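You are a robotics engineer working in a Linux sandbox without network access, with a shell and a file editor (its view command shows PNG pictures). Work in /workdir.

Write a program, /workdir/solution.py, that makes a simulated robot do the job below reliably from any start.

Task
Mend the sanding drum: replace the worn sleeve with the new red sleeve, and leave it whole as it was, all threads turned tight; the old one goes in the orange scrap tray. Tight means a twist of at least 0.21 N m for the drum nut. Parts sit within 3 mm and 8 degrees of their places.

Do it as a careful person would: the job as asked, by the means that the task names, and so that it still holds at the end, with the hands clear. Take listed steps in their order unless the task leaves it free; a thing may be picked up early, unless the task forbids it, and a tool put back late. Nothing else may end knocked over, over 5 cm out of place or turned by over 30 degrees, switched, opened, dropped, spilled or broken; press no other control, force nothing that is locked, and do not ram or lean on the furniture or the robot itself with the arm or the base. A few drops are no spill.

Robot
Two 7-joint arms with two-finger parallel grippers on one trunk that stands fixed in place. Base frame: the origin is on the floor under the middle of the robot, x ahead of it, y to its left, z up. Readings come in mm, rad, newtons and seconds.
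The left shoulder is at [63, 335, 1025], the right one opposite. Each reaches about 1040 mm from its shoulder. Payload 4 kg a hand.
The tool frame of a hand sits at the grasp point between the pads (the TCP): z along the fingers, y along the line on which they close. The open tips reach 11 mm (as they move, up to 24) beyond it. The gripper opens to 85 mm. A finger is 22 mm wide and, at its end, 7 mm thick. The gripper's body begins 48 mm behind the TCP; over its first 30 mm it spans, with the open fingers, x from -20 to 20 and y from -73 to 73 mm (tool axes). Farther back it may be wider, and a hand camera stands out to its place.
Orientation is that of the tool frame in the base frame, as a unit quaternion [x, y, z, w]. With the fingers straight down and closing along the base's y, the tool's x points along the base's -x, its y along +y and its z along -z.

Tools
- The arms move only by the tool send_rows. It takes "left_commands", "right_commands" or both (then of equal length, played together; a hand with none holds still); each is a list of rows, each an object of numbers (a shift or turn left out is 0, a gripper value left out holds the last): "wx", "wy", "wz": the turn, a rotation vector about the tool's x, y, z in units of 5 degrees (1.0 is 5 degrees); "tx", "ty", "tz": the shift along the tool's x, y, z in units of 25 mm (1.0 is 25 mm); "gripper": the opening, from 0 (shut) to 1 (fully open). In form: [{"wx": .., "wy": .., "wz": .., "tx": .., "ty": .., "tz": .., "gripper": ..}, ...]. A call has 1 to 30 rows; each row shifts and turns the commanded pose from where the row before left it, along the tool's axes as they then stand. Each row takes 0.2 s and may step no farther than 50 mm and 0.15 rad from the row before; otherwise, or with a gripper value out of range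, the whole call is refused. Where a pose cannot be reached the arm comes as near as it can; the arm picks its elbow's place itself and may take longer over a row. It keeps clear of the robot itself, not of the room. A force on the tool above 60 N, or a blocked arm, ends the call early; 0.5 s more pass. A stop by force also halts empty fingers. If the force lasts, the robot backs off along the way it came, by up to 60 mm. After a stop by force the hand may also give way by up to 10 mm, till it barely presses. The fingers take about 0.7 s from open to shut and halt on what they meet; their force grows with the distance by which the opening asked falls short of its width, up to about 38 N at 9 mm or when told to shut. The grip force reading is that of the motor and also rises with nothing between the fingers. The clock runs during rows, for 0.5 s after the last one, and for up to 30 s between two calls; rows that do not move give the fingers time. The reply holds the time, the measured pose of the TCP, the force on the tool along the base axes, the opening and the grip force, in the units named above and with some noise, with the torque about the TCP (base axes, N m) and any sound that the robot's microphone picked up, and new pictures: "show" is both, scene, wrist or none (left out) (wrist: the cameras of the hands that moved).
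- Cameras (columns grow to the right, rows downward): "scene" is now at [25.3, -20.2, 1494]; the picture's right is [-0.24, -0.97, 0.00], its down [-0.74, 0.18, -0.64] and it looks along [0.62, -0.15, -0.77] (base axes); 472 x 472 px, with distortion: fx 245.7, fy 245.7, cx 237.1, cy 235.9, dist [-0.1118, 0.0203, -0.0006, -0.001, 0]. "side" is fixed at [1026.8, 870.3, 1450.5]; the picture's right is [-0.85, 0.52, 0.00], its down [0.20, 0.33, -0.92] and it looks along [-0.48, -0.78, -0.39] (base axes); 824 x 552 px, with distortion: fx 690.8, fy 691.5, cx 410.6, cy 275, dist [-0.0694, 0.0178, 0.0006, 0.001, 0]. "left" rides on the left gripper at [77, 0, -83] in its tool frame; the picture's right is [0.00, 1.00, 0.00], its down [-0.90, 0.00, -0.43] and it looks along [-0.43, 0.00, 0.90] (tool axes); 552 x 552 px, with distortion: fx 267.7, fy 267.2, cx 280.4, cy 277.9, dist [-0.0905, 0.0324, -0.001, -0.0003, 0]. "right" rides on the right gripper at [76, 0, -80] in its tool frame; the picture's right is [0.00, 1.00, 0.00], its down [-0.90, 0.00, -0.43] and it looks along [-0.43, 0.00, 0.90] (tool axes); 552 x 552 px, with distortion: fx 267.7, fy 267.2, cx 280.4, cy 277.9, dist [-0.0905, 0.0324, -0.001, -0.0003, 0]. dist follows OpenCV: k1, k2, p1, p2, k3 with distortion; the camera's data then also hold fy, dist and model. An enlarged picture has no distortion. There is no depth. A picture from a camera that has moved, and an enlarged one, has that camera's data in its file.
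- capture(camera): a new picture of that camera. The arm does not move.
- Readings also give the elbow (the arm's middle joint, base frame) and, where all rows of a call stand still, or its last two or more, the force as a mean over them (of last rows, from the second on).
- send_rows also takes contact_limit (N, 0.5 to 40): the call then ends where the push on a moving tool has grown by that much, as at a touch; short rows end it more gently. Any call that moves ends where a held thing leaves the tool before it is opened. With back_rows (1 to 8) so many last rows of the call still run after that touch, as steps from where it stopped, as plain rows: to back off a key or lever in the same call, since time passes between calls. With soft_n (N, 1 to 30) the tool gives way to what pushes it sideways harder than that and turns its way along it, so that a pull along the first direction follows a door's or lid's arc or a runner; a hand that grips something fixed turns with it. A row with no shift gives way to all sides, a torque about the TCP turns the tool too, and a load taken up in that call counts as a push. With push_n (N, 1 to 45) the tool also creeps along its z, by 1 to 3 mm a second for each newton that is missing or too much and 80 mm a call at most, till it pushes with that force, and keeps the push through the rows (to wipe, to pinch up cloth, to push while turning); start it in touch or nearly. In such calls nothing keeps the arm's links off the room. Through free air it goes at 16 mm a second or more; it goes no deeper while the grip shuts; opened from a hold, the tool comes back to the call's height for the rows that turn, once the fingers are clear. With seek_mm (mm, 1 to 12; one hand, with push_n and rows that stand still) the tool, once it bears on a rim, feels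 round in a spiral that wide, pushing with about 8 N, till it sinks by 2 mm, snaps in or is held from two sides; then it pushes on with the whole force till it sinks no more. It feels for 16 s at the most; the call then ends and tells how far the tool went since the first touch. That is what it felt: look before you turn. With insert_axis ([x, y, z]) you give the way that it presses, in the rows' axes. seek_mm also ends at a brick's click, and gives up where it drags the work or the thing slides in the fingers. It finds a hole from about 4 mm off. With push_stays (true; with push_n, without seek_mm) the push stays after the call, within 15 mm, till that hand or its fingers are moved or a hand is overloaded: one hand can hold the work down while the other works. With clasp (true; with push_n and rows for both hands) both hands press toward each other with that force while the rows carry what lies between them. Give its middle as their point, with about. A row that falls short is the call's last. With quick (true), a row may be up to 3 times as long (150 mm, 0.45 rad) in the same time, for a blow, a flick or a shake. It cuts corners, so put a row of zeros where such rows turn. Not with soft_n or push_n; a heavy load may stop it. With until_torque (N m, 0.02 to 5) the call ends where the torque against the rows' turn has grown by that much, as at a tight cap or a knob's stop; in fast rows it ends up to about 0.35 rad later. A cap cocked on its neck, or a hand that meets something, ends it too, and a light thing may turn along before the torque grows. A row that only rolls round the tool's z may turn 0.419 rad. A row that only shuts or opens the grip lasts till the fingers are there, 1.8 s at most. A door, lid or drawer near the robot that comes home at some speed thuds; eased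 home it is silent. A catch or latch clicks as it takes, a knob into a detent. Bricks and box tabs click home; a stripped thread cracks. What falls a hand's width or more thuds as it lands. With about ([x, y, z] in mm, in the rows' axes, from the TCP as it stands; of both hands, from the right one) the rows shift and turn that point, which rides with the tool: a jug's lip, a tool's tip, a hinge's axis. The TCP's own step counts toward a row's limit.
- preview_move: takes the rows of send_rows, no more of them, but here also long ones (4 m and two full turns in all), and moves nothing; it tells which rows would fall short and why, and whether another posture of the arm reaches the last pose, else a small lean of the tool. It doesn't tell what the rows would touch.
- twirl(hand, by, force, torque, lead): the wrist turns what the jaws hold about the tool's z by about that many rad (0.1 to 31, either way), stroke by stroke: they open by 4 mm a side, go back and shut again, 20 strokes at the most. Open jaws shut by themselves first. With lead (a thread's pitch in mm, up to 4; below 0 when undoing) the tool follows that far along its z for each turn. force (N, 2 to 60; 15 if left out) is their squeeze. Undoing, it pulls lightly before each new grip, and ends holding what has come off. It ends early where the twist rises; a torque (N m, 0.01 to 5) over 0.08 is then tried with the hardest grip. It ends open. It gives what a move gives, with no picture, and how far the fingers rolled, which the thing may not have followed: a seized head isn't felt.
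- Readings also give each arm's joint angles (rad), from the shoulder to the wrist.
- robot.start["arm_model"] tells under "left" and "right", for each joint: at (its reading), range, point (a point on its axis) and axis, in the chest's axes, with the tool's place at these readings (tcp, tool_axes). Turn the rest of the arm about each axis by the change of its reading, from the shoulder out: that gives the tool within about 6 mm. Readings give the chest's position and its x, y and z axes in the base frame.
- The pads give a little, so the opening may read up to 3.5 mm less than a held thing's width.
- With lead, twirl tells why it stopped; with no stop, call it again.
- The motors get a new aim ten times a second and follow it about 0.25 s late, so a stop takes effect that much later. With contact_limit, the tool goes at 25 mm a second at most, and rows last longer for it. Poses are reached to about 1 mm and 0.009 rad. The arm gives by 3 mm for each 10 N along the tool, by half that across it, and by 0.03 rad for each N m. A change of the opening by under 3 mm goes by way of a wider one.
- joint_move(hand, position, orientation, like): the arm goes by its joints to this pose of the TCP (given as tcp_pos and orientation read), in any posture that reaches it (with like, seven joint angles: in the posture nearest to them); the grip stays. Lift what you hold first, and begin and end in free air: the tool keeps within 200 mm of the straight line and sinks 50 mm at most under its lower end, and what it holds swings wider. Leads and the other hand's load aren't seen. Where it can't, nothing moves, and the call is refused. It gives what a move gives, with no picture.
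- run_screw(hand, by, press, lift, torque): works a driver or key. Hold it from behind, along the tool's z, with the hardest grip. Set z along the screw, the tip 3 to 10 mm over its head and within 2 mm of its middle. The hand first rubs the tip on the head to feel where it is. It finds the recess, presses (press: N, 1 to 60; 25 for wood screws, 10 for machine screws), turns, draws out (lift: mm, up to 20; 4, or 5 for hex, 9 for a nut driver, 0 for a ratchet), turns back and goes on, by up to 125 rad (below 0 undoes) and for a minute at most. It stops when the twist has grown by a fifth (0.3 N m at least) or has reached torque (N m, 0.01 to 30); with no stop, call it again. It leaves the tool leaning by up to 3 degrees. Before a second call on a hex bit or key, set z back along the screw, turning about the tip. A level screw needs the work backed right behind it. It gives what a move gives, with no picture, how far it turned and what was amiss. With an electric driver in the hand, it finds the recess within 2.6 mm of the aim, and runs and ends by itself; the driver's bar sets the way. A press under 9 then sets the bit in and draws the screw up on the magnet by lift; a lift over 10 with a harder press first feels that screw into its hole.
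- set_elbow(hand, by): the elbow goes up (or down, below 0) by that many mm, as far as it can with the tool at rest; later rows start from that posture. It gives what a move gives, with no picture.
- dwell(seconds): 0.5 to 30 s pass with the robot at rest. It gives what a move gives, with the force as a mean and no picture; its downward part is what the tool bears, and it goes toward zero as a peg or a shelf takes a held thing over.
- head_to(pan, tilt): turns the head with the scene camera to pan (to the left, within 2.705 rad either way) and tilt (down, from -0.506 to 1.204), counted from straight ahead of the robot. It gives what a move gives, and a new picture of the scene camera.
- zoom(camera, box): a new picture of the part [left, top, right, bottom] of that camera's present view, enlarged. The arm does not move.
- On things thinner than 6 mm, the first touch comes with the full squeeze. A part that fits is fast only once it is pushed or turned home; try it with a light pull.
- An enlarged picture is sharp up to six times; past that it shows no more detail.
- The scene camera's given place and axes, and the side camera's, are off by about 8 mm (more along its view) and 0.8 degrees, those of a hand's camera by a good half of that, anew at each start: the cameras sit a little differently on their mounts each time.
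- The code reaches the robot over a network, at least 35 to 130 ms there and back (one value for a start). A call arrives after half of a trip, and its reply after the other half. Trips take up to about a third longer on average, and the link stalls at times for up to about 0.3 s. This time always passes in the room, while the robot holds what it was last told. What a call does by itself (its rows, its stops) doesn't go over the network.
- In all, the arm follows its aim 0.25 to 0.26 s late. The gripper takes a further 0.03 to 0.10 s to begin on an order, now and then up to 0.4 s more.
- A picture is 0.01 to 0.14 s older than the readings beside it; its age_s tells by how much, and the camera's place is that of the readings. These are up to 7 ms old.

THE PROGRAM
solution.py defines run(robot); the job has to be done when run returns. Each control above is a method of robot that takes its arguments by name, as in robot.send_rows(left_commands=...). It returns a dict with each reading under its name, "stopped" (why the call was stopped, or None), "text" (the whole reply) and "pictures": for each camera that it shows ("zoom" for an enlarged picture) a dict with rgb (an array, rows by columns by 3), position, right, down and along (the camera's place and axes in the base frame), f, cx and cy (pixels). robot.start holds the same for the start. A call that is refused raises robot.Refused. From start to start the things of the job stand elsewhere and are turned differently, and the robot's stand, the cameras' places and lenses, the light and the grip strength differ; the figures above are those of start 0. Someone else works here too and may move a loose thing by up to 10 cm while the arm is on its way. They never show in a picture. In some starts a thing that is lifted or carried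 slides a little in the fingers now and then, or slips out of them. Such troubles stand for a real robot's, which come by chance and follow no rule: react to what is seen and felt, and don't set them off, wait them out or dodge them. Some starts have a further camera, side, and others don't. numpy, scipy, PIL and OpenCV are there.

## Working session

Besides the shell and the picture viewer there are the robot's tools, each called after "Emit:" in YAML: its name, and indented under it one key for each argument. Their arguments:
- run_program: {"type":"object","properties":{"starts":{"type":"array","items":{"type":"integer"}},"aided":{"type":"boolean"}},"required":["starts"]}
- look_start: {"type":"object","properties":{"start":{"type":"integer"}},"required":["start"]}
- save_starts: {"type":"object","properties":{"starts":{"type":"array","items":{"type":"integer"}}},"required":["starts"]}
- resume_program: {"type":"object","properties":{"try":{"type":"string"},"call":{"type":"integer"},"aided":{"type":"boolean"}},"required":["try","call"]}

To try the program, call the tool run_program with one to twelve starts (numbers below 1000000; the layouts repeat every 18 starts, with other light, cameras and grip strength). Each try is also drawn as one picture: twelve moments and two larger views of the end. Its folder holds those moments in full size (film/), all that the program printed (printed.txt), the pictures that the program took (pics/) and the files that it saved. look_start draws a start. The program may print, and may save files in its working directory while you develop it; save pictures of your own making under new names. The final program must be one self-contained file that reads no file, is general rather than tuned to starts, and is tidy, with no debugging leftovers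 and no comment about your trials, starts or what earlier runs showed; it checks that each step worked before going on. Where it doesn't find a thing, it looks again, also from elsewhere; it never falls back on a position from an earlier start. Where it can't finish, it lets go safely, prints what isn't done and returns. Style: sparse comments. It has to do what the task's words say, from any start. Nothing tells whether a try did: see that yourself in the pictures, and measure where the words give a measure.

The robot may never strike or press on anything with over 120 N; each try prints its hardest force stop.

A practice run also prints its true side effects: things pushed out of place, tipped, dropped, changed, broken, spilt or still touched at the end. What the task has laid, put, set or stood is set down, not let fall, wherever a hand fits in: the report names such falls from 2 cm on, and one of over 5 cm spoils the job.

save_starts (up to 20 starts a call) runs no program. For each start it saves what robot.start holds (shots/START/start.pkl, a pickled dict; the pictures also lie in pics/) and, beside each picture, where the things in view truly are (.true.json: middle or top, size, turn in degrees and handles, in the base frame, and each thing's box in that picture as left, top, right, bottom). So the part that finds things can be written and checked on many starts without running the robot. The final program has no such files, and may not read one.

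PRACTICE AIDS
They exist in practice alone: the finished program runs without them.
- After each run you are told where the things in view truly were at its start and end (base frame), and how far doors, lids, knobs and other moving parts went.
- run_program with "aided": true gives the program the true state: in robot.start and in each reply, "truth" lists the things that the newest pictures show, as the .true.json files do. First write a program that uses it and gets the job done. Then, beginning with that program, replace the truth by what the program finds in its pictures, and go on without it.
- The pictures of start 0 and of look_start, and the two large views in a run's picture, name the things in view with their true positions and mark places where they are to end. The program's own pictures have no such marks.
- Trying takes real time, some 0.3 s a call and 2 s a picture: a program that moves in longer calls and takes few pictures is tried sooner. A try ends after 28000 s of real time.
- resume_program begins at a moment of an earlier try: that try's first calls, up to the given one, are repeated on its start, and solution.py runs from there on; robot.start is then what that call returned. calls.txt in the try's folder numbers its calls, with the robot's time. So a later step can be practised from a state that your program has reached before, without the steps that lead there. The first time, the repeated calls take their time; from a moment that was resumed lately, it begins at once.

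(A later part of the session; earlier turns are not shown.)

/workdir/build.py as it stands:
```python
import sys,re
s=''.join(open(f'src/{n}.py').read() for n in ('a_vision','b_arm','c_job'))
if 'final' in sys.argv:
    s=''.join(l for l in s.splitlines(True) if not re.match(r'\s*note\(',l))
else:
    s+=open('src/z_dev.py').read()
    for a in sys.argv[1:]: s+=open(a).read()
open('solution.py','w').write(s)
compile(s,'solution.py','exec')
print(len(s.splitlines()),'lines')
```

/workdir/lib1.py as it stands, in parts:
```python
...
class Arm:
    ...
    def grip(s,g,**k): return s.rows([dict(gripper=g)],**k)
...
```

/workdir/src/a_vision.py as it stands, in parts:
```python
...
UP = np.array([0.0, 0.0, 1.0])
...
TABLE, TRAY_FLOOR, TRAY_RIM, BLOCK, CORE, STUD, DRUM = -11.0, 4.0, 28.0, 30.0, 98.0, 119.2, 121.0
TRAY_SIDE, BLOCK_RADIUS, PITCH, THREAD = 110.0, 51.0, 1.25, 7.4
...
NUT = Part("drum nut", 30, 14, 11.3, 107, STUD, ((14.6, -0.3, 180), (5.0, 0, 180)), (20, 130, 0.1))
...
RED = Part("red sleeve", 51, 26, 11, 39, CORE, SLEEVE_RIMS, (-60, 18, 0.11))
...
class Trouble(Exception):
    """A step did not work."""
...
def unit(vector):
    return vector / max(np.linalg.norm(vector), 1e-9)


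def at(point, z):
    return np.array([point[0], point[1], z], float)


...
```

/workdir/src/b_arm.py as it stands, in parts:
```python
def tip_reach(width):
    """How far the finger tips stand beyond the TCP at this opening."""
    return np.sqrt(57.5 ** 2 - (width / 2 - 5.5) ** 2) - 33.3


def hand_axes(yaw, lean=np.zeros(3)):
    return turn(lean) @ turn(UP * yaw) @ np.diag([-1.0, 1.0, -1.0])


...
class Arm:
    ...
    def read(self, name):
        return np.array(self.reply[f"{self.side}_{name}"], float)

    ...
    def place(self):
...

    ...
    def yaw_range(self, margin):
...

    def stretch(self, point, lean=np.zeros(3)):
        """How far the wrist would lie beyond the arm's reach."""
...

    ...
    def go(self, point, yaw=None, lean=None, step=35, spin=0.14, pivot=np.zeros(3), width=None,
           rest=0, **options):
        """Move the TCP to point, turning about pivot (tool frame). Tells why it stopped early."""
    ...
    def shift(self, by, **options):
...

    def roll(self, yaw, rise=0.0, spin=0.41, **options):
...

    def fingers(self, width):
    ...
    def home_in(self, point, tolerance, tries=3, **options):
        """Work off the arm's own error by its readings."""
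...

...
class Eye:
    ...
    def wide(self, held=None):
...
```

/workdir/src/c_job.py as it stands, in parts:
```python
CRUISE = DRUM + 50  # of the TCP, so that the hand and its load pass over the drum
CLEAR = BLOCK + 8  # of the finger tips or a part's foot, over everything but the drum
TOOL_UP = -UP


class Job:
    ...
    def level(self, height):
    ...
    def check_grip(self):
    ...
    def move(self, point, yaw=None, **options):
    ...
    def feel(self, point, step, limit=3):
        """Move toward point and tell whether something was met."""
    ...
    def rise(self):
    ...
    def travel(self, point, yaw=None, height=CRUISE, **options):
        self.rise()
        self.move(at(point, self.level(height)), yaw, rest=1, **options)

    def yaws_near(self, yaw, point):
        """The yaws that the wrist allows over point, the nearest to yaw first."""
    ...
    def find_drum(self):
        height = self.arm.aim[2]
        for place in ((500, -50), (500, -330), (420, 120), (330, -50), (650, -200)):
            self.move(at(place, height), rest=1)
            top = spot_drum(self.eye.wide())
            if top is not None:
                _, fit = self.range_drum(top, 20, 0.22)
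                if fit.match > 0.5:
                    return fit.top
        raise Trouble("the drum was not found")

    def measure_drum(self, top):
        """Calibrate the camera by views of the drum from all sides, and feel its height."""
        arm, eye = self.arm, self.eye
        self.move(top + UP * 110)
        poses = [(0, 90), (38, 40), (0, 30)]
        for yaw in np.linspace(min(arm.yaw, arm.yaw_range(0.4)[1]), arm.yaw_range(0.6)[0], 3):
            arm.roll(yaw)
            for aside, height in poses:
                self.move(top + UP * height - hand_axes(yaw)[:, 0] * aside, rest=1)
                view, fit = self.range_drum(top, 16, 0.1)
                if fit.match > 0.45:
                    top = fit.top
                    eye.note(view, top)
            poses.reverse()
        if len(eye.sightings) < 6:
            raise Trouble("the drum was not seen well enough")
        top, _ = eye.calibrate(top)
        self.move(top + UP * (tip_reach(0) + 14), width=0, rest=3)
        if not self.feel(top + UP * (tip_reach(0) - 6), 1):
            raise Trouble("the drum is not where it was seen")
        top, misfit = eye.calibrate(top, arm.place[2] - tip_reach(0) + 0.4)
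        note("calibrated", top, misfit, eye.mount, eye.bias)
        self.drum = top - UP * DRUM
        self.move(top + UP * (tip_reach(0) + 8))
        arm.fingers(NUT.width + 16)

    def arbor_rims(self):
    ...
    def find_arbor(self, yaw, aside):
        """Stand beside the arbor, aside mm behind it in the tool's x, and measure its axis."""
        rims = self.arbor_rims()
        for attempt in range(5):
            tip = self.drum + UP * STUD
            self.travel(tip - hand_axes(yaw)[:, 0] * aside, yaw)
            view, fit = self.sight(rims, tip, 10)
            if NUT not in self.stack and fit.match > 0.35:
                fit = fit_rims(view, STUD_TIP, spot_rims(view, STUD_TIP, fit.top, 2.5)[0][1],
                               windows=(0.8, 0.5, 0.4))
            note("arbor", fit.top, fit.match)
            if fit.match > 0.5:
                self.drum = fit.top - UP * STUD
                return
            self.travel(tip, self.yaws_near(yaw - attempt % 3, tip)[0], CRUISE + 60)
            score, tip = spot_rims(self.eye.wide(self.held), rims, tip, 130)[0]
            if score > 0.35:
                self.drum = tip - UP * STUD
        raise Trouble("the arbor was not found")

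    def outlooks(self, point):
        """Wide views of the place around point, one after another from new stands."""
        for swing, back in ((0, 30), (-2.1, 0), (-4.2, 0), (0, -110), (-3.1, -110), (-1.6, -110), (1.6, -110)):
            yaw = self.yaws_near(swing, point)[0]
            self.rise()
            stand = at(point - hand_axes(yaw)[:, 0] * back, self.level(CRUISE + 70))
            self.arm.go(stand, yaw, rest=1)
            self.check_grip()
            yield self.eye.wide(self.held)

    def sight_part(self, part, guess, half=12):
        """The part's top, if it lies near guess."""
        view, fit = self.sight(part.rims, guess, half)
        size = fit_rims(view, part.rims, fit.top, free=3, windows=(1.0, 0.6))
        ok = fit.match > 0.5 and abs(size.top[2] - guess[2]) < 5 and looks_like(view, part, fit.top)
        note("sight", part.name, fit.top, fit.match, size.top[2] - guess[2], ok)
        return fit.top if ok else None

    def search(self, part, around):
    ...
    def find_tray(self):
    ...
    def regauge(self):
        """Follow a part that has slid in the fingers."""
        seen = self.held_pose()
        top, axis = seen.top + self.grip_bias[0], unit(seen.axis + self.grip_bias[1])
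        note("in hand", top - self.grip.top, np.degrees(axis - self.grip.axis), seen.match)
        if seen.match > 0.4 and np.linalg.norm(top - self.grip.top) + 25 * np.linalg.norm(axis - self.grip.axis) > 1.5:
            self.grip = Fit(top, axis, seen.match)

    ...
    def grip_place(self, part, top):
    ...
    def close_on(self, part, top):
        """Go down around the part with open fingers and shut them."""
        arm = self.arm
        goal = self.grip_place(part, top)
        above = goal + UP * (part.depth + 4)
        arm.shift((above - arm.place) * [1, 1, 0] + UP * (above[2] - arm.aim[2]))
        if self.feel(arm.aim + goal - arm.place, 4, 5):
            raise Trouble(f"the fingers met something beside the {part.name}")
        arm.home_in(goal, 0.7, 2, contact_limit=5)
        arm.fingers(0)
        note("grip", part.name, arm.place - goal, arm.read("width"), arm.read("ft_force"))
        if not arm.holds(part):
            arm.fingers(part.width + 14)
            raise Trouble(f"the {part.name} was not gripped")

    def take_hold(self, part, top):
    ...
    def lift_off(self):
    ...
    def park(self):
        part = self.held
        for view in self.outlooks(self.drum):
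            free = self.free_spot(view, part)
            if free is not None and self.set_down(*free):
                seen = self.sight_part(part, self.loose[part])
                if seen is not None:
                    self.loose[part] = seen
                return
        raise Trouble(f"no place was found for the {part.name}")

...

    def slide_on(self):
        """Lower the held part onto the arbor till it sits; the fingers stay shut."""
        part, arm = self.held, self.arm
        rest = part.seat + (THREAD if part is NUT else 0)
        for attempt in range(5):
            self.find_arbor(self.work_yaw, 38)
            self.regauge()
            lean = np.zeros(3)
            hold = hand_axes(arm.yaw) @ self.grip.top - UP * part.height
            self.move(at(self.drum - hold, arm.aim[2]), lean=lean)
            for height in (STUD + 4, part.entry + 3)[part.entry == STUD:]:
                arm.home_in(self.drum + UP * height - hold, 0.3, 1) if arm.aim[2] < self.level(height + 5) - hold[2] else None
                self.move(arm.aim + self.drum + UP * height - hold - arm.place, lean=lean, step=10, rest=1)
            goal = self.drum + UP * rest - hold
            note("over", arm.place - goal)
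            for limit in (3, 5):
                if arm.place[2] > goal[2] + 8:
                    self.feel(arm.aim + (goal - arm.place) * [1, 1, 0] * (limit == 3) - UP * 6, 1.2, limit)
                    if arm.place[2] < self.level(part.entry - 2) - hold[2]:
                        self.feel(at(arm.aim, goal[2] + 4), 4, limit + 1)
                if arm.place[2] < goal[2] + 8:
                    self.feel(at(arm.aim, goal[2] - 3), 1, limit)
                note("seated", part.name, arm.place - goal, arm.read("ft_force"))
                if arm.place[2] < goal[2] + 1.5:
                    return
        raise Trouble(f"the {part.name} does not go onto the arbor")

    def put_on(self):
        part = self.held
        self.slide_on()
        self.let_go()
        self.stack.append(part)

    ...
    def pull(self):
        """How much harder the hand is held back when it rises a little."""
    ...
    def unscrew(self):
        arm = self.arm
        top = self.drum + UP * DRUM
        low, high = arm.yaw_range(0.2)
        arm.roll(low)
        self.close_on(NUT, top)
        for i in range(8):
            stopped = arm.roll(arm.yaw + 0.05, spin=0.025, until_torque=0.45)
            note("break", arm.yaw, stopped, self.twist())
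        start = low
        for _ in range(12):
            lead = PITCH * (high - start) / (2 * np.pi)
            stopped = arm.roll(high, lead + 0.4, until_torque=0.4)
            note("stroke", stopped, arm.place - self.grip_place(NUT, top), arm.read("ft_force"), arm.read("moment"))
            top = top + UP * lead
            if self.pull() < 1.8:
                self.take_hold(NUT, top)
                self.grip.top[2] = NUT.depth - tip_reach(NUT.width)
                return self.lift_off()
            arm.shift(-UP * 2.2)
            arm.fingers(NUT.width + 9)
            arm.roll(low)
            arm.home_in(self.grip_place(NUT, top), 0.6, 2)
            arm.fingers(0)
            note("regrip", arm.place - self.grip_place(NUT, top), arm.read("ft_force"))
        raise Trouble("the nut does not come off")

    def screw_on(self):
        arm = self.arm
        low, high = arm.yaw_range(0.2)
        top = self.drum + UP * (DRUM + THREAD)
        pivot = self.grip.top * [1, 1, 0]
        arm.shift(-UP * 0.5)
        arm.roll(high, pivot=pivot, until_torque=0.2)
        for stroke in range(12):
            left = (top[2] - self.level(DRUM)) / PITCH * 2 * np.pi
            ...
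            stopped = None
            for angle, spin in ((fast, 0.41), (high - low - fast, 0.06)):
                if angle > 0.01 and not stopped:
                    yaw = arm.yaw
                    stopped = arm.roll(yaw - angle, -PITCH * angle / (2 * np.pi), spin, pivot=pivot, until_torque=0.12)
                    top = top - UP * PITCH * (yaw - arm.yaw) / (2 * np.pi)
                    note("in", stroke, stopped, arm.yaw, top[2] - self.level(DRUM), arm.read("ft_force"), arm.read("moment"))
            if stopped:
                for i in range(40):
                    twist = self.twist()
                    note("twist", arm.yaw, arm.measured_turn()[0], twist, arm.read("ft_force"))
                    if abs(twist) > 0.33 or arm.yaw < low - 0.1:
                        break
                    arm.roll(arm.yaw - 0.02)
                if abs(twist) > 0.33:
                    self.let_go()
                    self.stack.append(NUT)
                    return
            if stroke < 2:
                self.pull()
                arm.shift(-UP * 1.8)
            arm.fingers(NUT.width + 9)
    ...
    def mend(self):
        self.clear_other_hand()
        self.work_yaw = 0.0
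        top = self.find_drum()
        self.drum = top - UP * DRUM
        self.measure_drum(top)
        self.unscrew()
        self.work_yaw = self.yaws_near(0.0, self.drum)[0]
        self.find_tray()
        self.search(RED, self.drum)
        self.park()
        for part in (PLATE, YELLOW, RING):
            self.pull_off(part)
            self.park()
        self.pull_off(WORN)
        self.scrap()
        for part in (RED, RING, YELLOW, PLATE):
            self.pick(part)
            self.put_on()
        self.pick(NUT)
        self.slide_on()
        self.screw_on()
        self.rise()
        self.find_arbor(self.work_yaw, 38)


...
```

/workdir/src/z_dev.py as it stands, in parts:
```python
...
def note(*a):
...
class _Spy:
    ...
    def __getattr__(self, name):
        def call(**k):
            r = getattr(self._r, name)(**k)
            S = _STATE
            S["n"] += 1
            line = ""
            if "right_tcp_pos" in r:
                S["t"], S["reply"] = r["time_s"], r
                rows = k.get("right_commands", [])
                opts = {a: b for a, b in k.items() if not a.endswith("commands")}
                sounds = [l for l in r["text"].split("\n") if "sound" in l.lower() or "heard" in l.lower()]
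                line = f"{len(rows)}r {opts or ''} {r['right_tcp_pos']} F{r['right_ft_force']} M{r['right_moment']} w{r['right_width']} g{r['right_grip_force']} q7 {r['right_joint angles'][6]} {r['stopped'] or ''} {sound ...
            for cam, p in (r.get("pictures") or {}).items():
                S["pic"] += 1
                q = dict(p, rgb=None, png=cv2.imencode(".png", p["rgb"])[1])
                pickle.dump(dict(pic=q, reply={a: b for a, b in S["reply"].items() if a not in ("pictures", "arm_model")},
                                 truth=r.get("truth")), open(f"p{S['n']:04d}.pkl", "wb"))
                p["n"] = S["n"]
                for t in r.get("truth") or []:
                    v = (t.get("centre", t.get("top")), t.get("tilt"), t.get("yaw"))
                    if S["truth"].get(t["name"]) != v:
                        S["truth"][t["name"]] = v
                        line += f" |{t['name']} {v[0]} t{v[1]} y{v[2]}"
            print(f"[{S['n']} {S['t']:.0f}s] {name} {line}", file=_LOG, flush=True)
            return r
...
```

View /workdir/v/a.png

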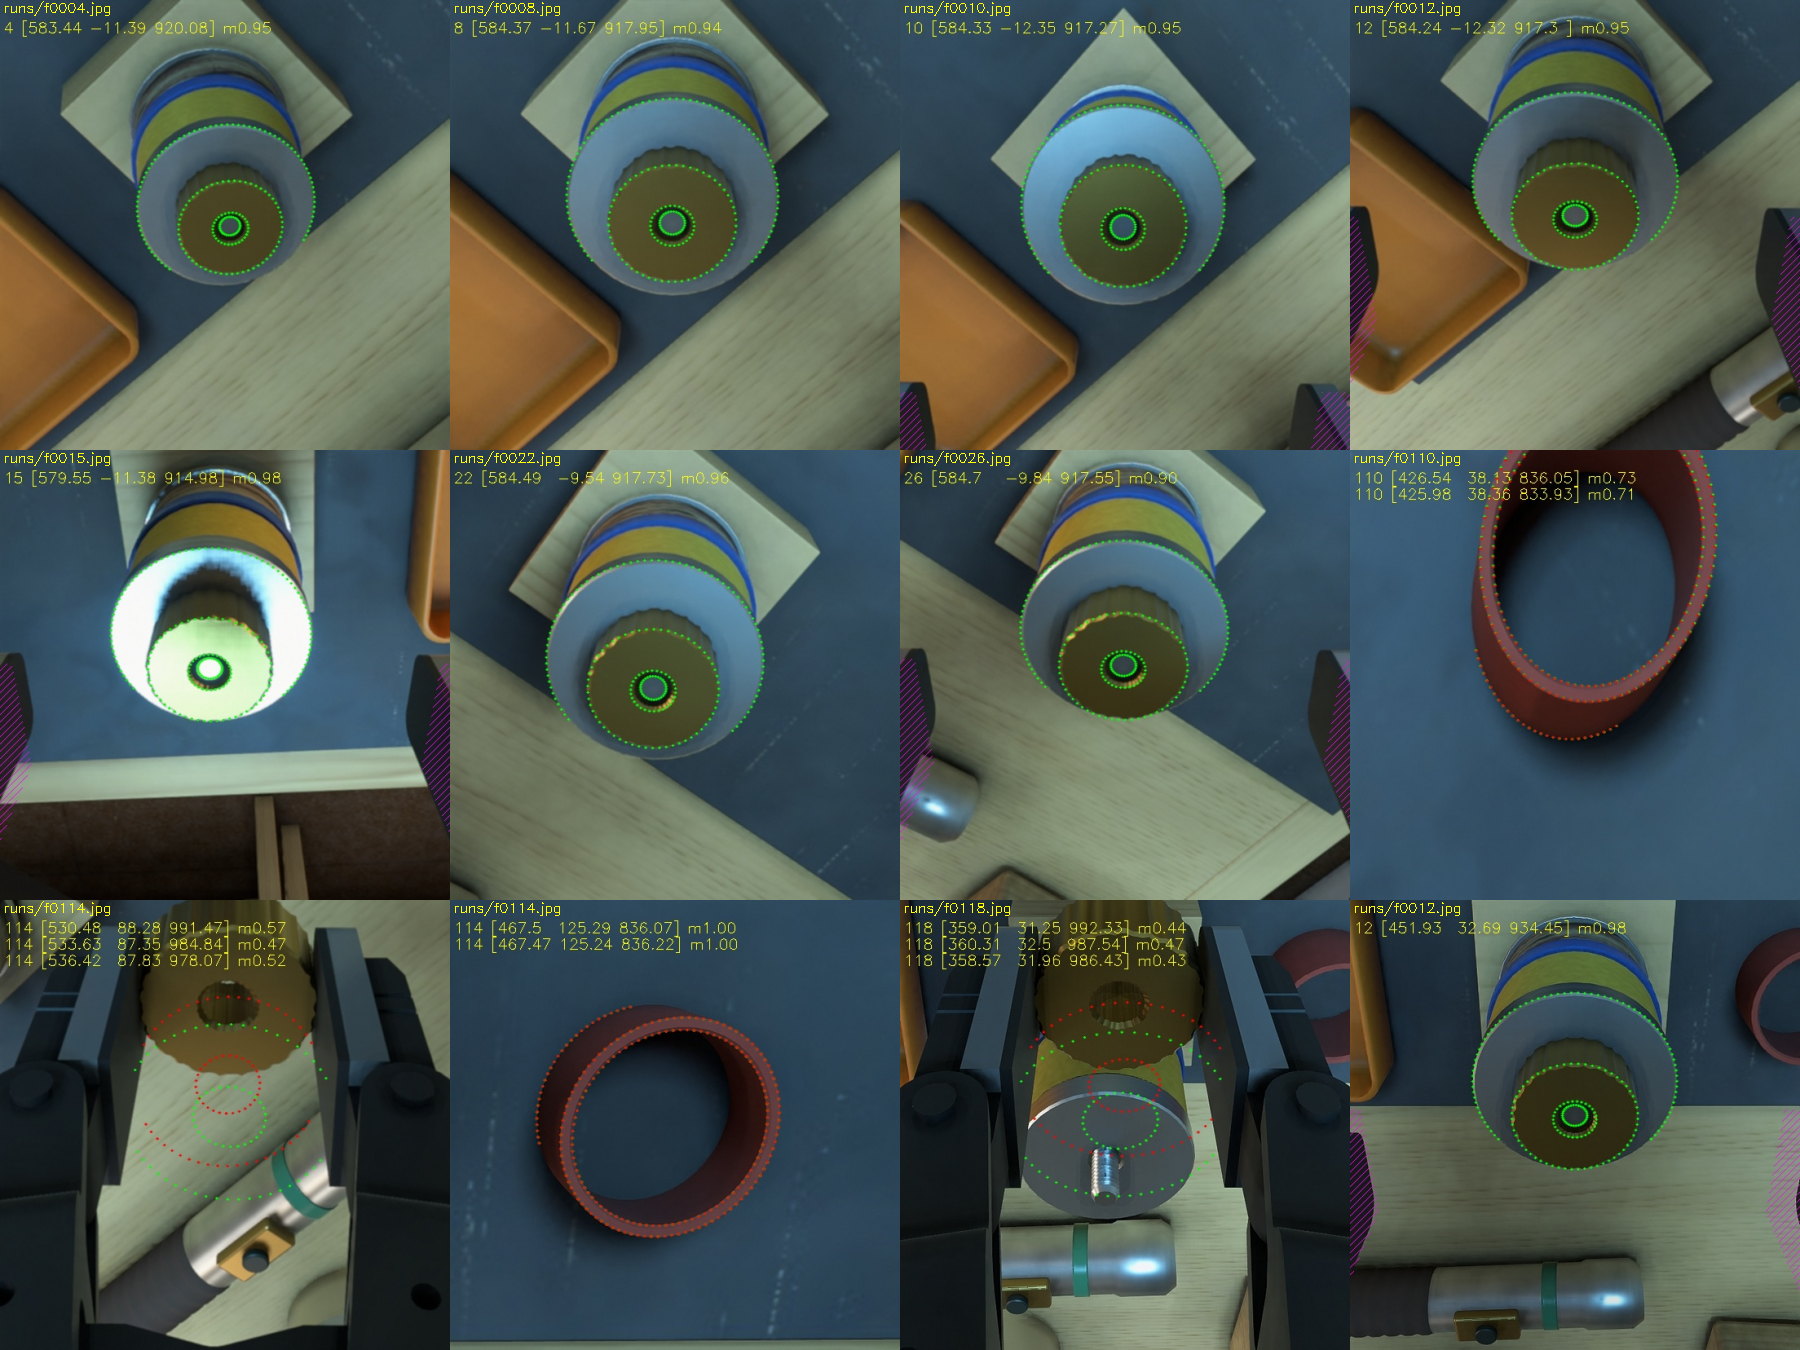

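```bash
cd /workdir && python - <<'E'
s=open('src/c_job.py').read()
def rep(a,b):
    global s
    assert s.count(a)==1,(a,s.count(a))
    s=s.replace(a,b)
def body(name,nxt,new):
    global s
    a=s.index(f'    def {name}(');b=s.index(nxt,a)
    s=s[:a]+new+s[b:]
rep("TOOL_UP = -UP\n","GOOD = 0.7  # share of a part's rims that must lie on edges in the picture\n")
rep("                if fit.match > 0.5:\n                    return fit.top","                if fit.match > GOOD:\n                    return fit.top")
rep("if fit.match > 0.45:","if fit.match > GOOD:")
rep("poses = [(0, 90), (38, 40), (0, 30)]","poses = [(0, 100), (38, 55), (0, 45)]")
rep('''        self.move(top + UP * (tip_reach(0) + 14), width=0, rest=3)
        if not self.feel(top + UP * (tip_reach(0) - 6), 1):''','''        self.move(top + UP * (tip_reach(0) + 32), width=0, rest=3)
        if not self.feel(top + UP * (tip_reach(0) - 30), 1.5):''')
rep('''        self.move(top + UP * (tip_reach(0) + 8))
        arm.fingers(NUT.width + 16)
''','''        self.rise()
        arm.fingers(85)
''')
rep("if NUT not in self.stack and fit.match > 0.35:","note('arbor rough', fit.top, fit.match)\n            if NUT not in self.stack and fit.match > 0.55:")
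rep("            if fit.match > 0.5:\n                self.drum","            if fit.match > 0.6:\n                self.drum")
body('outlooks','    def sight_part','''    def outlooks(self, point):
        """Wide views of the place around point, one after another from new stands."""
        for swing, ahead in ((0, 0), (-2.1, 0), (-4.2, 0), (0, -130), (-3.1, -130), (-1.6, -130), (-4.7, -130)):
            yaw = self.yaws_near(swing, point)[0]
            stand = at(point - hand_axes(yaw)[:, 0] * ahead, self.level(CRUISE + 80))
            while self.arm.stretch(stand) > 0:
                stand += 5 * unit(self.arm.shoulder - stand)
            self.rise()
            self.arm.go(stand, yaw, rest=1)
            self.check_grip()
            yield self.eye.wide(self.held)

''')
rep("ok = fit.match > 0.5 and","ok = fit.match > GOOD and")
rep("if seen.match > 0.4 and","if seen.match > GOOD and")
rep("for view in self.outlooks(self.drum):","for view in self.outlooks(self.drum - [40, 0, 0]):")
rep("        arm.home_in(goal, 0.7, 2, contact_limit=5)\n","        arm.home_in(goal, 1.0, 1, contact_limit=5)\n")
body('slide_on','    def put_on','''    def slide_on(self):
        """Lower the held part onto the arbor till it sits; the fingers stay shut."""
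        part, arm = self.held, self.arm
        for attempt in range(5):
            self.find_arbor(self.work_yaw, 38)
            self.regauge()
            foot = hand_axes(arm.yaw) @ self.grip.top - UP * part.height
            mouth = self.drum + UP * part.entry - foot
            seat = self.level(part.seat + THREAD * (part is NUT)) - foot[2]
            self.move(at(mouth, arm.aim[2]), lean=np.zeros(3))
            self.move(mouth + UP * 12, lean=np.zeros(3), step=10, rest=1)
            self.move(arm.aim + mouth + UP * 3 - arm.place, lean=np.zeros(3), step=5, rest=1)
            note("over", arm.place - mouth)
            aside = (mouth - arm.place) * [1, 1, 0]
            for limit in (3, 4, 6):
                for z, step in ((mouth[2] - 3, 1.2), (seat + 4, 4), (seat - 3, 1)):
                    if arm.aim[2] > z + 0.5:
                        met, aside = self.feel(at(arm.aim + aside, z), step, limit), 0
                        if met:
                            break
                note("seated", part.name, arm.place - at(mouth, seat), arm.read("ft_force"))
                if arm.place[2] < seat + 1.5:
                    return
        raise Trouble(f"the {part.name} does not go onto the arbor")

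''')
body('pull','    def screw_on','''    def nut_is_caught(self):
        """Tell by a light pull whether the thread holds the nut."""
        arm = self.arm
        before = arm.place[2]
        arm.shift(UP * 2, rest=3)
        note("pull", arm.place[2] - before, arm.read("ft_force")[2])
        caught = arm.place[2] - before < 0.8 or arm.read("ft_force")[2] < -3.5
        arm.shift(-UP * 2)
        return caught

    def regrip_nut(self, top, yaw):
        arm = self.arm
        arm.fingers(NUT.width + 9)
        goal = self.grip_place(NUT, top)
        arm.go(at(arm.aim, arm.aim[2]), yaw, arm.lean, spin=0.41)
        arm.home_in(goal, 1.0, 1)
        arm.fingers(0)
        note("regrip", arm.place - goal, arm.read("ft_force"))

    def unscrew(self):
        arm = self.arm
        self.find_arbor(arm.yaw, 0)
        top = self.drum + UP * DRUM
        low, high = arm.yaw_range(0.2)
        arm.roll(low)
        self.move(top + UP * (tip_reach(NUT.width) + 12), width=NUT.width + 14, rest=2)
        self.close_on(NUT, top)
        lead = PITCH * (high - low) / (2 * np.pi)
        for _ in range(12):
            stopped = arm.roll(high, lead, until_torque=0.4)
            note("stroke", stopped, arm.place - self.grip_place(NUT, top), arm.read("ft_force"), arm.read("moment"))
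            top = top + UP * lead
            if top[2] > self.level(DRUM + THREAD - 2) and not self.nut_is_caught():
                self.take_hold(NUT, top)
                return self.lift_off()
            self.regrip_nut(top, low)
        raise Trouble("the nut does not come off")

''')
rep('''                for i in range(40):''','''                for i in range(60):''')
rep("arm.roll(arm.yaw - 0.02)","arm.roll(arm.yaw - 0.06, -0.012)")
rep('''                self.pull()
                arm.shift(-UP * 1.8)
            arm.fingers(NUT.width + 9)
            arm.roll(high)
            pivot = np.zeros(3)
            arm.home_in(self.grip_place(NUT, at(top, max(top[2], self.level(DRUM)))), 0.6, 2)
            arm.fingers(0)
''','''                self.nut_is_caught()
            self.regrip_nut(at(top, max(top[2], self.level(DRUM))), high)
            pivot = np.zeros(3)
''')
rep('''        self.unscrew()
        self.work_yaw = self.yaws_near(0.0, self.drum)[0]
        self.find_tray()
        self.search(RED, self.drum)
''','''        self.work_yaw = self.yaws_near(0.0, self.drum)[0]
        self.find_tray()
        self.search(RED, self.drum - [40, 0, 0])
        self.unscrew()
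''')
open('src/c_job.py','w').write(s)
s=open('src/z_dev.py').read()
s=s.replace("{r['stopped'] or ''}","{(r['stopped'] or '')[:90].replace('(right hand): the force on the tool changed by as much as was asked; the command','CONTACT')}")
open('src/z_dev.py','w').write(s)
E
python build.py
```

```text
1119 lines
```

Emit:
run_program:
  starts: [0,7,4,8,13]
  aided: true

```text
start 0: the program ran to its end; ended at 1280 s after 1034 calls; force stops 0; side effects: sd nut is still touched; picture: runs/009_start0/film.png
truly, at the start (base frame, mm): new red sleeve middle [426.0, 37.0, 823.0], turned -143.0 degrees; blue parting ring middle [583.0, -11.0, 879.0], turned 135.0 degrees; yellow sleeve middle [583.0, -11.0, 896.0], turned 135.0 degrees; pressure plate middle [583.0, -11.0, 913.0], turned 135.0 degrees; drum nut middle [583.0, -11.0, 924.0], turned 135.0 degrees; worn sleeve middle [583.0, -11.0, 862.0], turned 135.0 degrees; scrap top [679.0, -106.0, 814.0], turned 135.0 degrees; drum arbor middle [583.0, -11.0, 870.0], turned 135.0 degrees; drum repair board middle [562.0, -32.0, 819.0], turned 135.0 degrees
truly, at the end (base frame, mm): new red sleeve middle [582.0, -14.0, 862.0], turned 58.0 degrees; blue parting ring middle [582.0, -14.0, 879.0], turned 80.0 degrees; yellow sleeve middle [582.0, -13.0, 896.0], turned 59.0 degrees; pressure plate middle [582.0, -14.0, 912.0], turned 37.0 degrees; drum nut middle [581.0, -14.0, 923.0], turned 64.0 degrees; worn sleeve middle [665.0, -123.0, 827.0], turned -109.0 degrees; scrap top [665.0, -121.0, 814.0], turned 128.0 degrees; drum arbor middle [582.0, -14.0, 870.0], turned 124.0 degrees; drum repair board middle [558.0, -32.0, 819.0], turned 127.0 degrees; orange scrap tray middle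 [665.0, -121.0, 824.0], turned 128.0 degrees; hilt button middle [754.0, 96.0, 839.0], slid to -0.0 (shut 0.0, open 2.0); prop hilt middle [792.0, 62.0, 818.0], turned 138.0 degrees; paste wax tin lid middle [849.0, 156.0, 830.0], turned 135.0 degrees; paste wax tin middle [849.0, 156.0, 816.0], turned 135.0 degrees; wooden mallet middle [764.0, 354.0, 829.0], turned -139.0 degrees
truly, parts that move: hilt button slides from 0 (shut) to 2 (open) mm: -0 at the start, -0 to -0 on the way, -0 at the end
Not done: the nut does not get tight
calls 1034 time 1280.3

start 7: the program ran to its end; ended at 308 s after 177 calls; force stops 0; side effects: sd worn is still touched; picture: runs/009_start7/film.png
truly, at the start (base frame, mm): new red sleeve middle [468.0, 125.0, 823.0], turned -15.0 degrees; blue parting ring middle [455.0, 30.0, 879.0], turned 90.0 degrees; yellow sleeve middle [455.0, 30.0, 896.0], turned 90.0 degrees; pressure plate middle [455.0, 30.0, 913.0], turned 90.0 degrees; drum nut middle [455.0, 30.0, 924.0], turned 90.0 degrees; worn sleeve middle [455.0, 30.0, 862.0], turned 90.0 degrees; scrap top [455.0, -105.0, 814.0], turned 90.0 degrees; drum arbor middle [455.0, 30.0, 870.0], turned 90.0 degrees; orange scrap tray middle [455.0, -105.0, 824.0], turned 90.0 degrees; drum repair board middle [425.0, 30.0, 819.0], turned 90.0 degrees; hilt button middle [651.0, -15.0, 839.0], slid to -0.0 (shut 0.0, open 2.0); prop hilt middle [653.0, -66.0, 818.0], turned 93.0 degrees
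truly, at the end (base frame, mm): new red sleeve middle [468.0, 125.0, 823.0], turned -15.0 degrees; blue parting ring middle [361.0, -105.0, 814.0], turned 124.0 degrees; yellow sleeve middle [369.0, -16.0, 823.0], turned 109.0 degrees; pressure plate middle [379.0, 175.0, 814.0], turned 94.0 degrees; drum nut middle [377.0, 73.0, 817.0], turned 175.0 degrees; worn sleeve middle [457.0, -234.0, 1038.0], turned -145.0 degrees; scrap top [455.0, -105.0, 814.0], turned 90.0 degrees; orange scrap tray middle [455.0, -105.0, 824.0], turned 90.0 degrees; drum arbor middle [455.0, 30.0, 870.0], turned 93.0 degrees; prop hilt middle [653.0, -66.0, 818.0], turned 93.0 degrees; drum repair board middle [425.0, 30.0, 819.0], turned 90.0 degrees; hilt button middle [651.0, -15.0, 839.0], slid to -0.0 (shut 0.0, open 2.0); paste wax tin lid middle [760.0, -40.0, 830.0], turned 90.0 degrees; wood screw middle [811.0, -218.0, 805.0], turned -177.0 degrees; paste wax tin middle [760.0, -40.0, 816.0], turned 90.0 degrees
truly, parts that move: hilt button slides from 0 (shut) to 2 (open) mm: -0 at the start, -0 to -0 on the way, -0 at the end
Not done: the scrap tray was not found
calls 177 time 307.6

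start 4: the program ran to its end; ended at 307 s after 156 calls; force stops 0; side effects: sd ring is still touched; picture: runs/009_start4/film.png
truly, at the start (base frame, mm): new red sleeve middle [554.0, 69.0, 823.0], turned 164.0 degrees; blue parting ring middle [654.0, -11.0, 879.0], turned 135.0 degrees; yellow sleeve middle [654.0, -11.0, 896.0], turned 135.0 degrees; pressure plate middle [654.0, -11.0, 913.0], turned 135.0 degrees; drum nut middle [654.0, -11.0, 924.0], turned 135.0 degrees; worn sleeve middle [654.0, -11.0, 862.0], turned 135.0 degrees; scrap top [750.0, -106.0, 814.0], turned 135.0 degrees; drum arbor middle [654.0, -11.0, 870.0], turned 135.0 degrees; drum repair board middle [633.0, -32.0, 819.0], turned 135.0 degrees
truly, at the end (base frame, mm): new red sleeve middle [553.0, 68.0, 823.0], turned 164.0 degrees; blue parting ring middle [616.0, -141.0, 1046.0], turned -114.0 degrees; yellow sleeve middle [488.0, 38.0, 823.0], turned 156.0 degrees; pressure plate middle [640.0, -128.0, 814.0], turned 21.0 degrees; drum nut middle [560.0, -40.0, 817.0], turned -109.0 degrees; worn sleeve middle [654.0, -11.0, 862.0], turned 141.0 degrees; scrap top [749.0, -106.0, 814.0], turned 135.0 degrees; drum arbor middle [654.0, -11.0, 870.0], turned 140.0 degrees; drum repair board middle [633.0, -32.0, 819.0], turned 135.0 degrees; orange scrap tray middle [749.0, -106.0, 824.0], turned 135.0 degrees; hilt button middle [824.0, 96.0, 839.0], slid to -0.0 (shut 0.0, open 2.0); prop hilt middle [862.0, 62.0, 818.0], turned 138.0 degrees
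truly, parts that move: hilt button slides from 0 (shut) to 2 (open) mm: -0 at the start, -0 to -0 on the way, -0 at the end
Not done: no place was found for the parting ring
calls 156 time 306.9

start 8: the program ran to its end; ended at 202 s after 97 calls; force stops 0; side effects: none; picture: runs/009_start8/film.png
truly, at the start (base frame, mm): new red sleeve middle [439.0, 21.0, 823.0], turned -18.0 degrees; blue parting ring middle [477.0, 95.0, 879.0], turned 135.0 degrees; yellow sleeve middle [477.0, 95.0, 896.0], turned 135.0 degrees; pressure plate middle [477.0, 95.0, 913.0], turned 135.0 degrees; drum nut middle [477.0, 95.0, 924.0], turned 135.0 degrees; worn sleeve middle [477.0, 95.0, 862.0], turned 135.0 degrees; scrap top [573.0, 0.0, 814.0], turned 135.0 degrees; drum arbor middle [477.0, 95.0, 870.0], turned 135.0 degrees; orange scrap tray middle [573.0, 0.0, 824.0], turned 135.0 degrees; drum repair board middle [456.0, 74.0, 819.0], turned 135.0 degrees; hilt button middle [648.0, 202.0, 839.0], slid to -0.0 (shut 0.0, open 2.0); wooden mallet middle [658.0, 460.0, 829.0], turned -139.0 degrees
truly, at the end (base frame, mm): new red sleeve middle [439.0, 20.0, 823.0], turned -18.0 degrees; blue parting ring middle [477.0, 96.0, 879.0], turned 141.0 degrees; yellow sleeve middle [477.0, 96.0, 896.0], turned 141.0 degrees; pressure plate middle [477.0, 94.0, 913.0], turned 140.0 degrees; drum nut middle [392.0, 121.0, 817.0], turned -128.0 degrees; worn sleeve middle [477.0, 96.0, 862.0], turned 141.0 degrees; scrap top [573.0, 0.0, 814.0], turned 135.0 degrees; drum arbor middle [477.0, 95.0, 870.0], turned 141.0 degrees; drum repair board middle [456.0, 74.0, 819.0], turned 135.0 degrees; orange scrap tray middle [573.0, 0.0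, 824.0], turned 135.0 degrees; hilt button middle [648.0, 202.0, 839.0], slid to -0.0 (shut 0.0, open 2.0); prop hilt middle [686.0, 168.0, 818.0], turned 138.0 degrees; paste wax tin lid middle [742.0, 262.0, 830.0], turned 135.0 degrees; paste wax tin middle [742.0, 262.0, 816.0], turned 135.0 degrees; wooden mallet middle [658.0, 460.0, 829.0], turned -139.0 degrees
truly, parts that move: hilt button slides from 0 (shut) to 2 (open) mm: -0 at the start, -0 to -0 on the way, -0 at the end
Not done: the pressure plate left the fingers
calls 97 time 202.1

start 13: the program ran to its end; ended at 1227 s after 1016 calls; force stops 0; side effects: sd nut is still touched; picture: runs/009_start13/film.png
truly, at the start (base frame, mm): new red sleeve middle [379.0, 140.0, 823.0], turned 63.0 degrees; blue parting ring middle [405.0, -20.0, 879.0], turned 90.0 degrees; yellow sleeve middle [405.0, -20.0, 896.0], turned 90.0 degrees; pressure plate middle [405.0, -20.0, 913.0], turned 90.0 degrees; drum nut middle [405.0, -20.0, 924.0], turned 90.0 degrees; worn sleeve middle [405.0, -20.0, 862.0], turned 90.0 degrees; scrap top [405.0, -155.0, 814.0], turned 90.0 degrees; orange scrap tray middle [405.0, -155.0, 824.0], turned 90.0 degrees; drum arbor middle [405.0, -20.0, 870.0], turned 90.0 degrees; drum repair board middle [375.0, -20.0, 819.0], turned 90.0 degrees; hilt button middle [601.0, -65.0, 839.0], slid to -0.0 (shut 0.0, open 2.0); prop hilt middle [603.0, -116.0, 818.0], turned 93.0 degrees
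truly, at the end (base frame, mm): new red sleeve middle [405.0, -21.0, 862.0], turned 43.0 degrees; blue parting ring middle [405.0, -21.0, 879.0], turned 36.0 degrees; yellow sleeve middle [405.0, -21.0, 895.0], turned 11.0 degrees; pressure plate middle [405.0, -21.0, 912.0], turned -5.0 degrees; drum nut middle [405.0, -21.0, 923.0], turned 36.0 degrees; worn sleeve middle [403.0, -158.0, 827.0], turned 78.0 degrees; scrap top [401.0, -156.0, 814.0], turned 88.0 degrees; drum arbor middle [405.0, -21.0, 870.0], turned 85.0 degrees; drum repair board middle [375.0, -20.0, 819.0], turned 88.0 degrees; orange scrap tray middle [401.0, -156.0, 824.0], turned 88.0 degrees; hilt button middle [601.0, -65.0, 839.0], slid to -0.0 (shut 0.0, open 2.0); prop hilt middle [603.0, -116.0, 818.0], turned 93.0 degrees; paste wax tin lid middle [710.0, -90.0, 830.0], turned 90.0 degrees; paste wax tin middle [710.0, -90.0, 816.0], turned 90.0 degrees; wooden mallet middle [790.0, 110.0, 829.0], turned 176.0 degrees
truly, parts that move: hilt button slides from 0 (shut) to 2 (open) mm: -0 at the start, -0 to -0 on the way, -0 at the end; screw case catch turns from 0 (shut) to 80 (open) degrees: -0 at the start, -0 to -0 on the way, -0 at the end
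Not done: the nut does not get tight
calls 1016 time 1226.8
```

```bash
cd /workdir; grep -E ">>" runs/009_start0/log.txt | grep -v -E "twist|stroke None|arbor rough" | cut -c1-150 | head -100
```

```text
[28 53s] >> calibrated [583.58 -10.54 931.15] [0.14 0.09 0.13 0.04 0.02 0.09 0.16 0.21 0.08] [  2.77   4.65 -14.25   0.    -0.01  -0.  ] [-0.62 -0.1  
[33 63s] >> tray ([ 675.58 -102.54  838.15], 0.785)
[36 65s] >> sight red sleeve [426.8   38.57 825.15] 0.648 -0.805 False
[37 65s] >> sight red sleeve [426.95  37.33 836.15] 0.944 0.621 True
[39 68s] >> arbor [583.33 -10.58 929.35] 0.914
[44 79s] >> grip drum nut [0.27 0.18 0.34] 29.8 [-0.1  1.   0.4]
[48 92s] >> regrip [-0.23  0.08  0.9 ] [0.1 0.  0.8]
[52 106s] >> regrip [0.37 0.48 0.07] [-0.3  0.1 -0.3]
[56 119s] >> regrip [-0.03  0.58  0.43] [ 0.7 -0.2 -0.6]
[61 133s] >> regrip [ 0.67 -0.72 -0.8 ] [-0.1  0.3  0. ]
[63 140s] >> pull 0.100 -3.400
[67 149s] >> regrip [ 0.17 -0.12 -0.94] [-0.6 -0.4  0.5]
[69 156s] >> pull 0.100 -3.800
[74 165s] >> regrip [0.07 0.28 1.13] [ 0.1 -0.5  1.1]
[76 172s] >> pull 0.700 -0.500
[81 182s] >> regrip [-0.63  0.18 -0.41] [ 1.3 -1.1  0.8]
[83 189s] >> pull 3.200 -0.700
[88 193s] >> spot drum nut 50.845 [529.33  79.42 810.15] -0.524
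[90 195s] >> in hand [-0.01 -0.03 -0.14] [-0.3  -0.77  0.01] 0.989
[93 201s] >> set down drum nut [0.22 0.38 1.39]
[96 203s] >> sight drum nut [530.56  79.12 824.15] 0.938 2.233 True
[99 206s] >> arbor [583.67 -10.82 929.35] 0.896
[104 212s] >> grip pressure plate [-0.87  1.02  0.33] 51.2 [ 0.1  1.1 -0.4]
[108 216s] >> spot pressure plate 58.449 [497.67 -40.82 810.15] 0.262
[110 218s] >> in hand [ 1.87 -0.01 -1.21] [-0.12  0.54  0.  ] 0.965
[113 223s] >> set down pressure plate [0.54 0.66 1.71]
[116 226s] >> sight pressure plate [499.42 -40.11 818.15] 0.815 1.316 True
[119 229s] >> arbor [583.56 -10.7  929.35] 0.866
[124 235s] >> grip yellow sleeve [ 0.64  0.3  -0.16] 49.9 [0.4 0.  0. ]
[128 240s] >> spot yellow sleeve 54.122 [ 561.56 -112.7   810.15] 0.524
[130 241s] >> in hand [ 1.08 -0.02  0.21] [0.51 0.35 0.  ] 0.916
[133 247s] >> set down yellow sleeve [-0.32 -0.    0.2 ]
[136 249s] >> sight yellow sleeve [ 560.6  -112.9   836.15] 0.979 0.778 True
[139 254s] >> arbor [583.83 -10.87 929.35] 0.910
[143 259s] >> grip parting ring [ 0.27 -0.23 -0.38] 52.8 [ 0.5 -0.2 -0.1]
[147 264s] >> spot parting ring 41.083 [489.83 119.13 810.15] -0.262
[149 266s] >> in hand [ 0.43 -0.1   1.17] [ 0.98 -0.28  0.01] 0.952
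[152 272s] >> set down parting ring [ 0.44  0.49 -0.87]
[155 275s] >> sight parting ring [489.69 119.36 818.15] 0.889 0.260 True
[158 278s] >> arbor [583.91 -10.76 929.35] 0.910
[163 285s] >> grip worn sleeve [-0.51  0.16  0.74] 49.8 [-0.4  0.4 -0.4]
[167 292s] >> tray None
[169 296s] >> tray None
[171 300s] >> tray ([ 681.58 -104.54  838.15], 0.785)
[173 302s] >> in hand [ 0.8  -0.02  0.47] [0.82 0.35 0.01] 0.976
[176 308s] >> set down worn sleeve [-1.17 -0.95  0.1 ]
[179 310s] >> sight worn sleeve [ 680.7  -106.25  840.15] 0.948 0.043 True
[182 314s] >> sight red sleeve [427.22  37.27 836.15] 0.986 0.167 True
[184 316s] >> sight red sleeve [426.78  37.53 836.15] 0.952 0.094 True
[188 321s] >> grip red sleeve [ 0.22 -0.73  0.04] 50.6 [ 0.  -0.1  0.4]
[189 321s] >> reference [-0.91 -0.01 10.41] [-0.73  0.    9.65] [  0.53   0.29 -57.29] 0.954
[194 332s] >> arbor [583.65 -10.64 929.35] 0.995
[195 332s] >> in hand [ 0.33 -0.04 -0.86] [ 0.03  0.13 -0.  ] 0.852
[198 337s] >> over [1.18 0.17 2.7 ]
[201 344s] >> seated red sleeve [-0.32 -0.23 -0.3 ] [-0.2  0.   0.2]
[205 348s] >> sight parting ring [489.56 119.17 818.15] 0.916 1.136 True
[207 350s] >> sight parting ring [489.39 119.36 818.15] 0.948 0.825 True
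[211 355s] >> grip parting ring [ 0.61  0.94 -0.08] 52.9 [ 0.   0.6 -1.2]
[212 355s] >> reference [-0.64 -0.19 14.9 ] [ 0.35 -0.   13.15] [  1.78  -1.1  -57.25] 0.911
[216 360s] >> arbor [583.69 -10.63 929.35] 0.995
[217 360s] >> in hand [ 0.82  0.21 -1.35] [-1.09  1.28  0.02] 0.739
[220 365s] >> over [0.   0.99 1.85]
[223 370s] >> seated parting ring [ 0.1  -0.21 -1.55] [-0.3  0.1 -0.6]
[227 375s] >> sight yellow sleeve [ 560.78 -113.16  836.15] 0.965 0.474 True
[229 377s] >> sight yellow sleeve [ 560.3  -113.01  836.15] 0.974 0.539 True
[233 382s] >> grip yellow sleeve [ 0.7  -0.49  0.84] 50.1 [-0.3  0.3  2.4]
[234 382s] >> reference [-0.12 -0.02 11.57] [ 0.37  0.   10.45] [  0.17   0.39 -57.29] 0.824
[238 388s] >> arbor [583.52 -10.63 929.35] 0.994
[239 388s] >> in hand [-0.79 -0.04 -1.49] [-0.45 -0.12  0.  ] 0.816
[242 392s] >> over [ 1.42 -0.01  1.89]
[245 397s] >> seated yellow sleeve [-0.58 -0.01 -1.81] [ 1.  -0.1 -0.2]
[249 402s] >> sight pressure plate [499.24 -40.17 818.15] 0.927 0.685 True
[251 404s] >> sight pressure plate [498.91 -39.99 818.15] 0.897 1.037 True
[255 408s] >> grip pressure plate [-0.11 -0.61  1.03] 51.6 [ 0.6 -0.3  0.2]
[256 408s] >> reference [ 0.54 -0.07 14.03] [-0.23  0.   14.95] [  0.1   0.1 -57.3] 0.902
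[260 413s] >> arbor [583.66 -10.64 929.35] 0.994
[261 413s] >> in hand [ 0.06  0.04 -0.17] [-0.31 -0.07  0.  ] 0.977
[264 418s] >> over [ 0.35 -0.38  3.2 ]
[267 423s] >> seated pressure plate [0.45 0.42 0.1 ] [-0.3  0.4 -0.2]
[271 426s] >> sight drum nut [530.45  79.13 824.15] 0.995 0.136 True
[273 428s] >> sight drum nut [530.42  79.35 824.15] 0.948 2.066 True
[277 432s] >> grip drum nut [ 0.28 -0.15 -0.06] 29.7 [-0.3  0.4 -0.6]
[278 432s] >> reference [0.87 0.03 9.89] [ 0.35 -0.   12.05] [ -1.1   -0.02 -57.29] 0.992
[282 437s] >> arbor [583.58 -10.55 929.35] 0.991
[283 437s] >> in hand [-1.36 -0.04  1.84] [ 1.69 -0.21  0.02] 0.988
[286 441s] >> over [-0.73  0.9   3.56]
[288 444s] >> seated drum nut [ 0.37 -0.7  -1.94] [1.  1.3 1.3]
[291 452s] >> in 0 None -6.068 6.264 [ 0.5 -0.9 -1.5] [0.   0.05 0.  ]
[292 453s] >> pull 0.200 -4.600
[297 463s] >> regrip [-0.58  0.45  0.07] [ 0.7 -0.1 -0.7]
[298 469s] >> in 1 None -4.942 5.129 [-1.2 -3.6  0.4] [-0.06  0.01  0.02]
[299 470s] >> pull 0.000 -3.500
[303 479s] >> regrip [-0.08  0.95  0.51] [ 1.5 -1.6  1.6]
[304 484s] >> in 2 None -4.942 3.993 [-0.5 -2.   1.7] [-0.01  0.   -0.03]
[308 493s] >> regrip [1.12 0.65 0.95] [-1.1  0.2  0.3]
[309 499s] >> in 3 None -4.942 2.857 [2.  2.5 0. ] [ 0.13 -0.05  0.07]
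[313 508s] >> regrip [-0.08  0.95  0.58] [ 0.6 -0.6  1. ]
[314 513s] >> in 4 None -4.942 1.721 [1.6 1.5 3.1] [ 0.04 -0.02  0.04]
[318 522s] >> regrip [-0.08 -0.35  0.22] [-0.2  0.2  1.1]
[319 528s] >> in 5 None -4.942 0.586 [0.4 1.2 1.3] [ 0.08 -0.03  0.  ]
```

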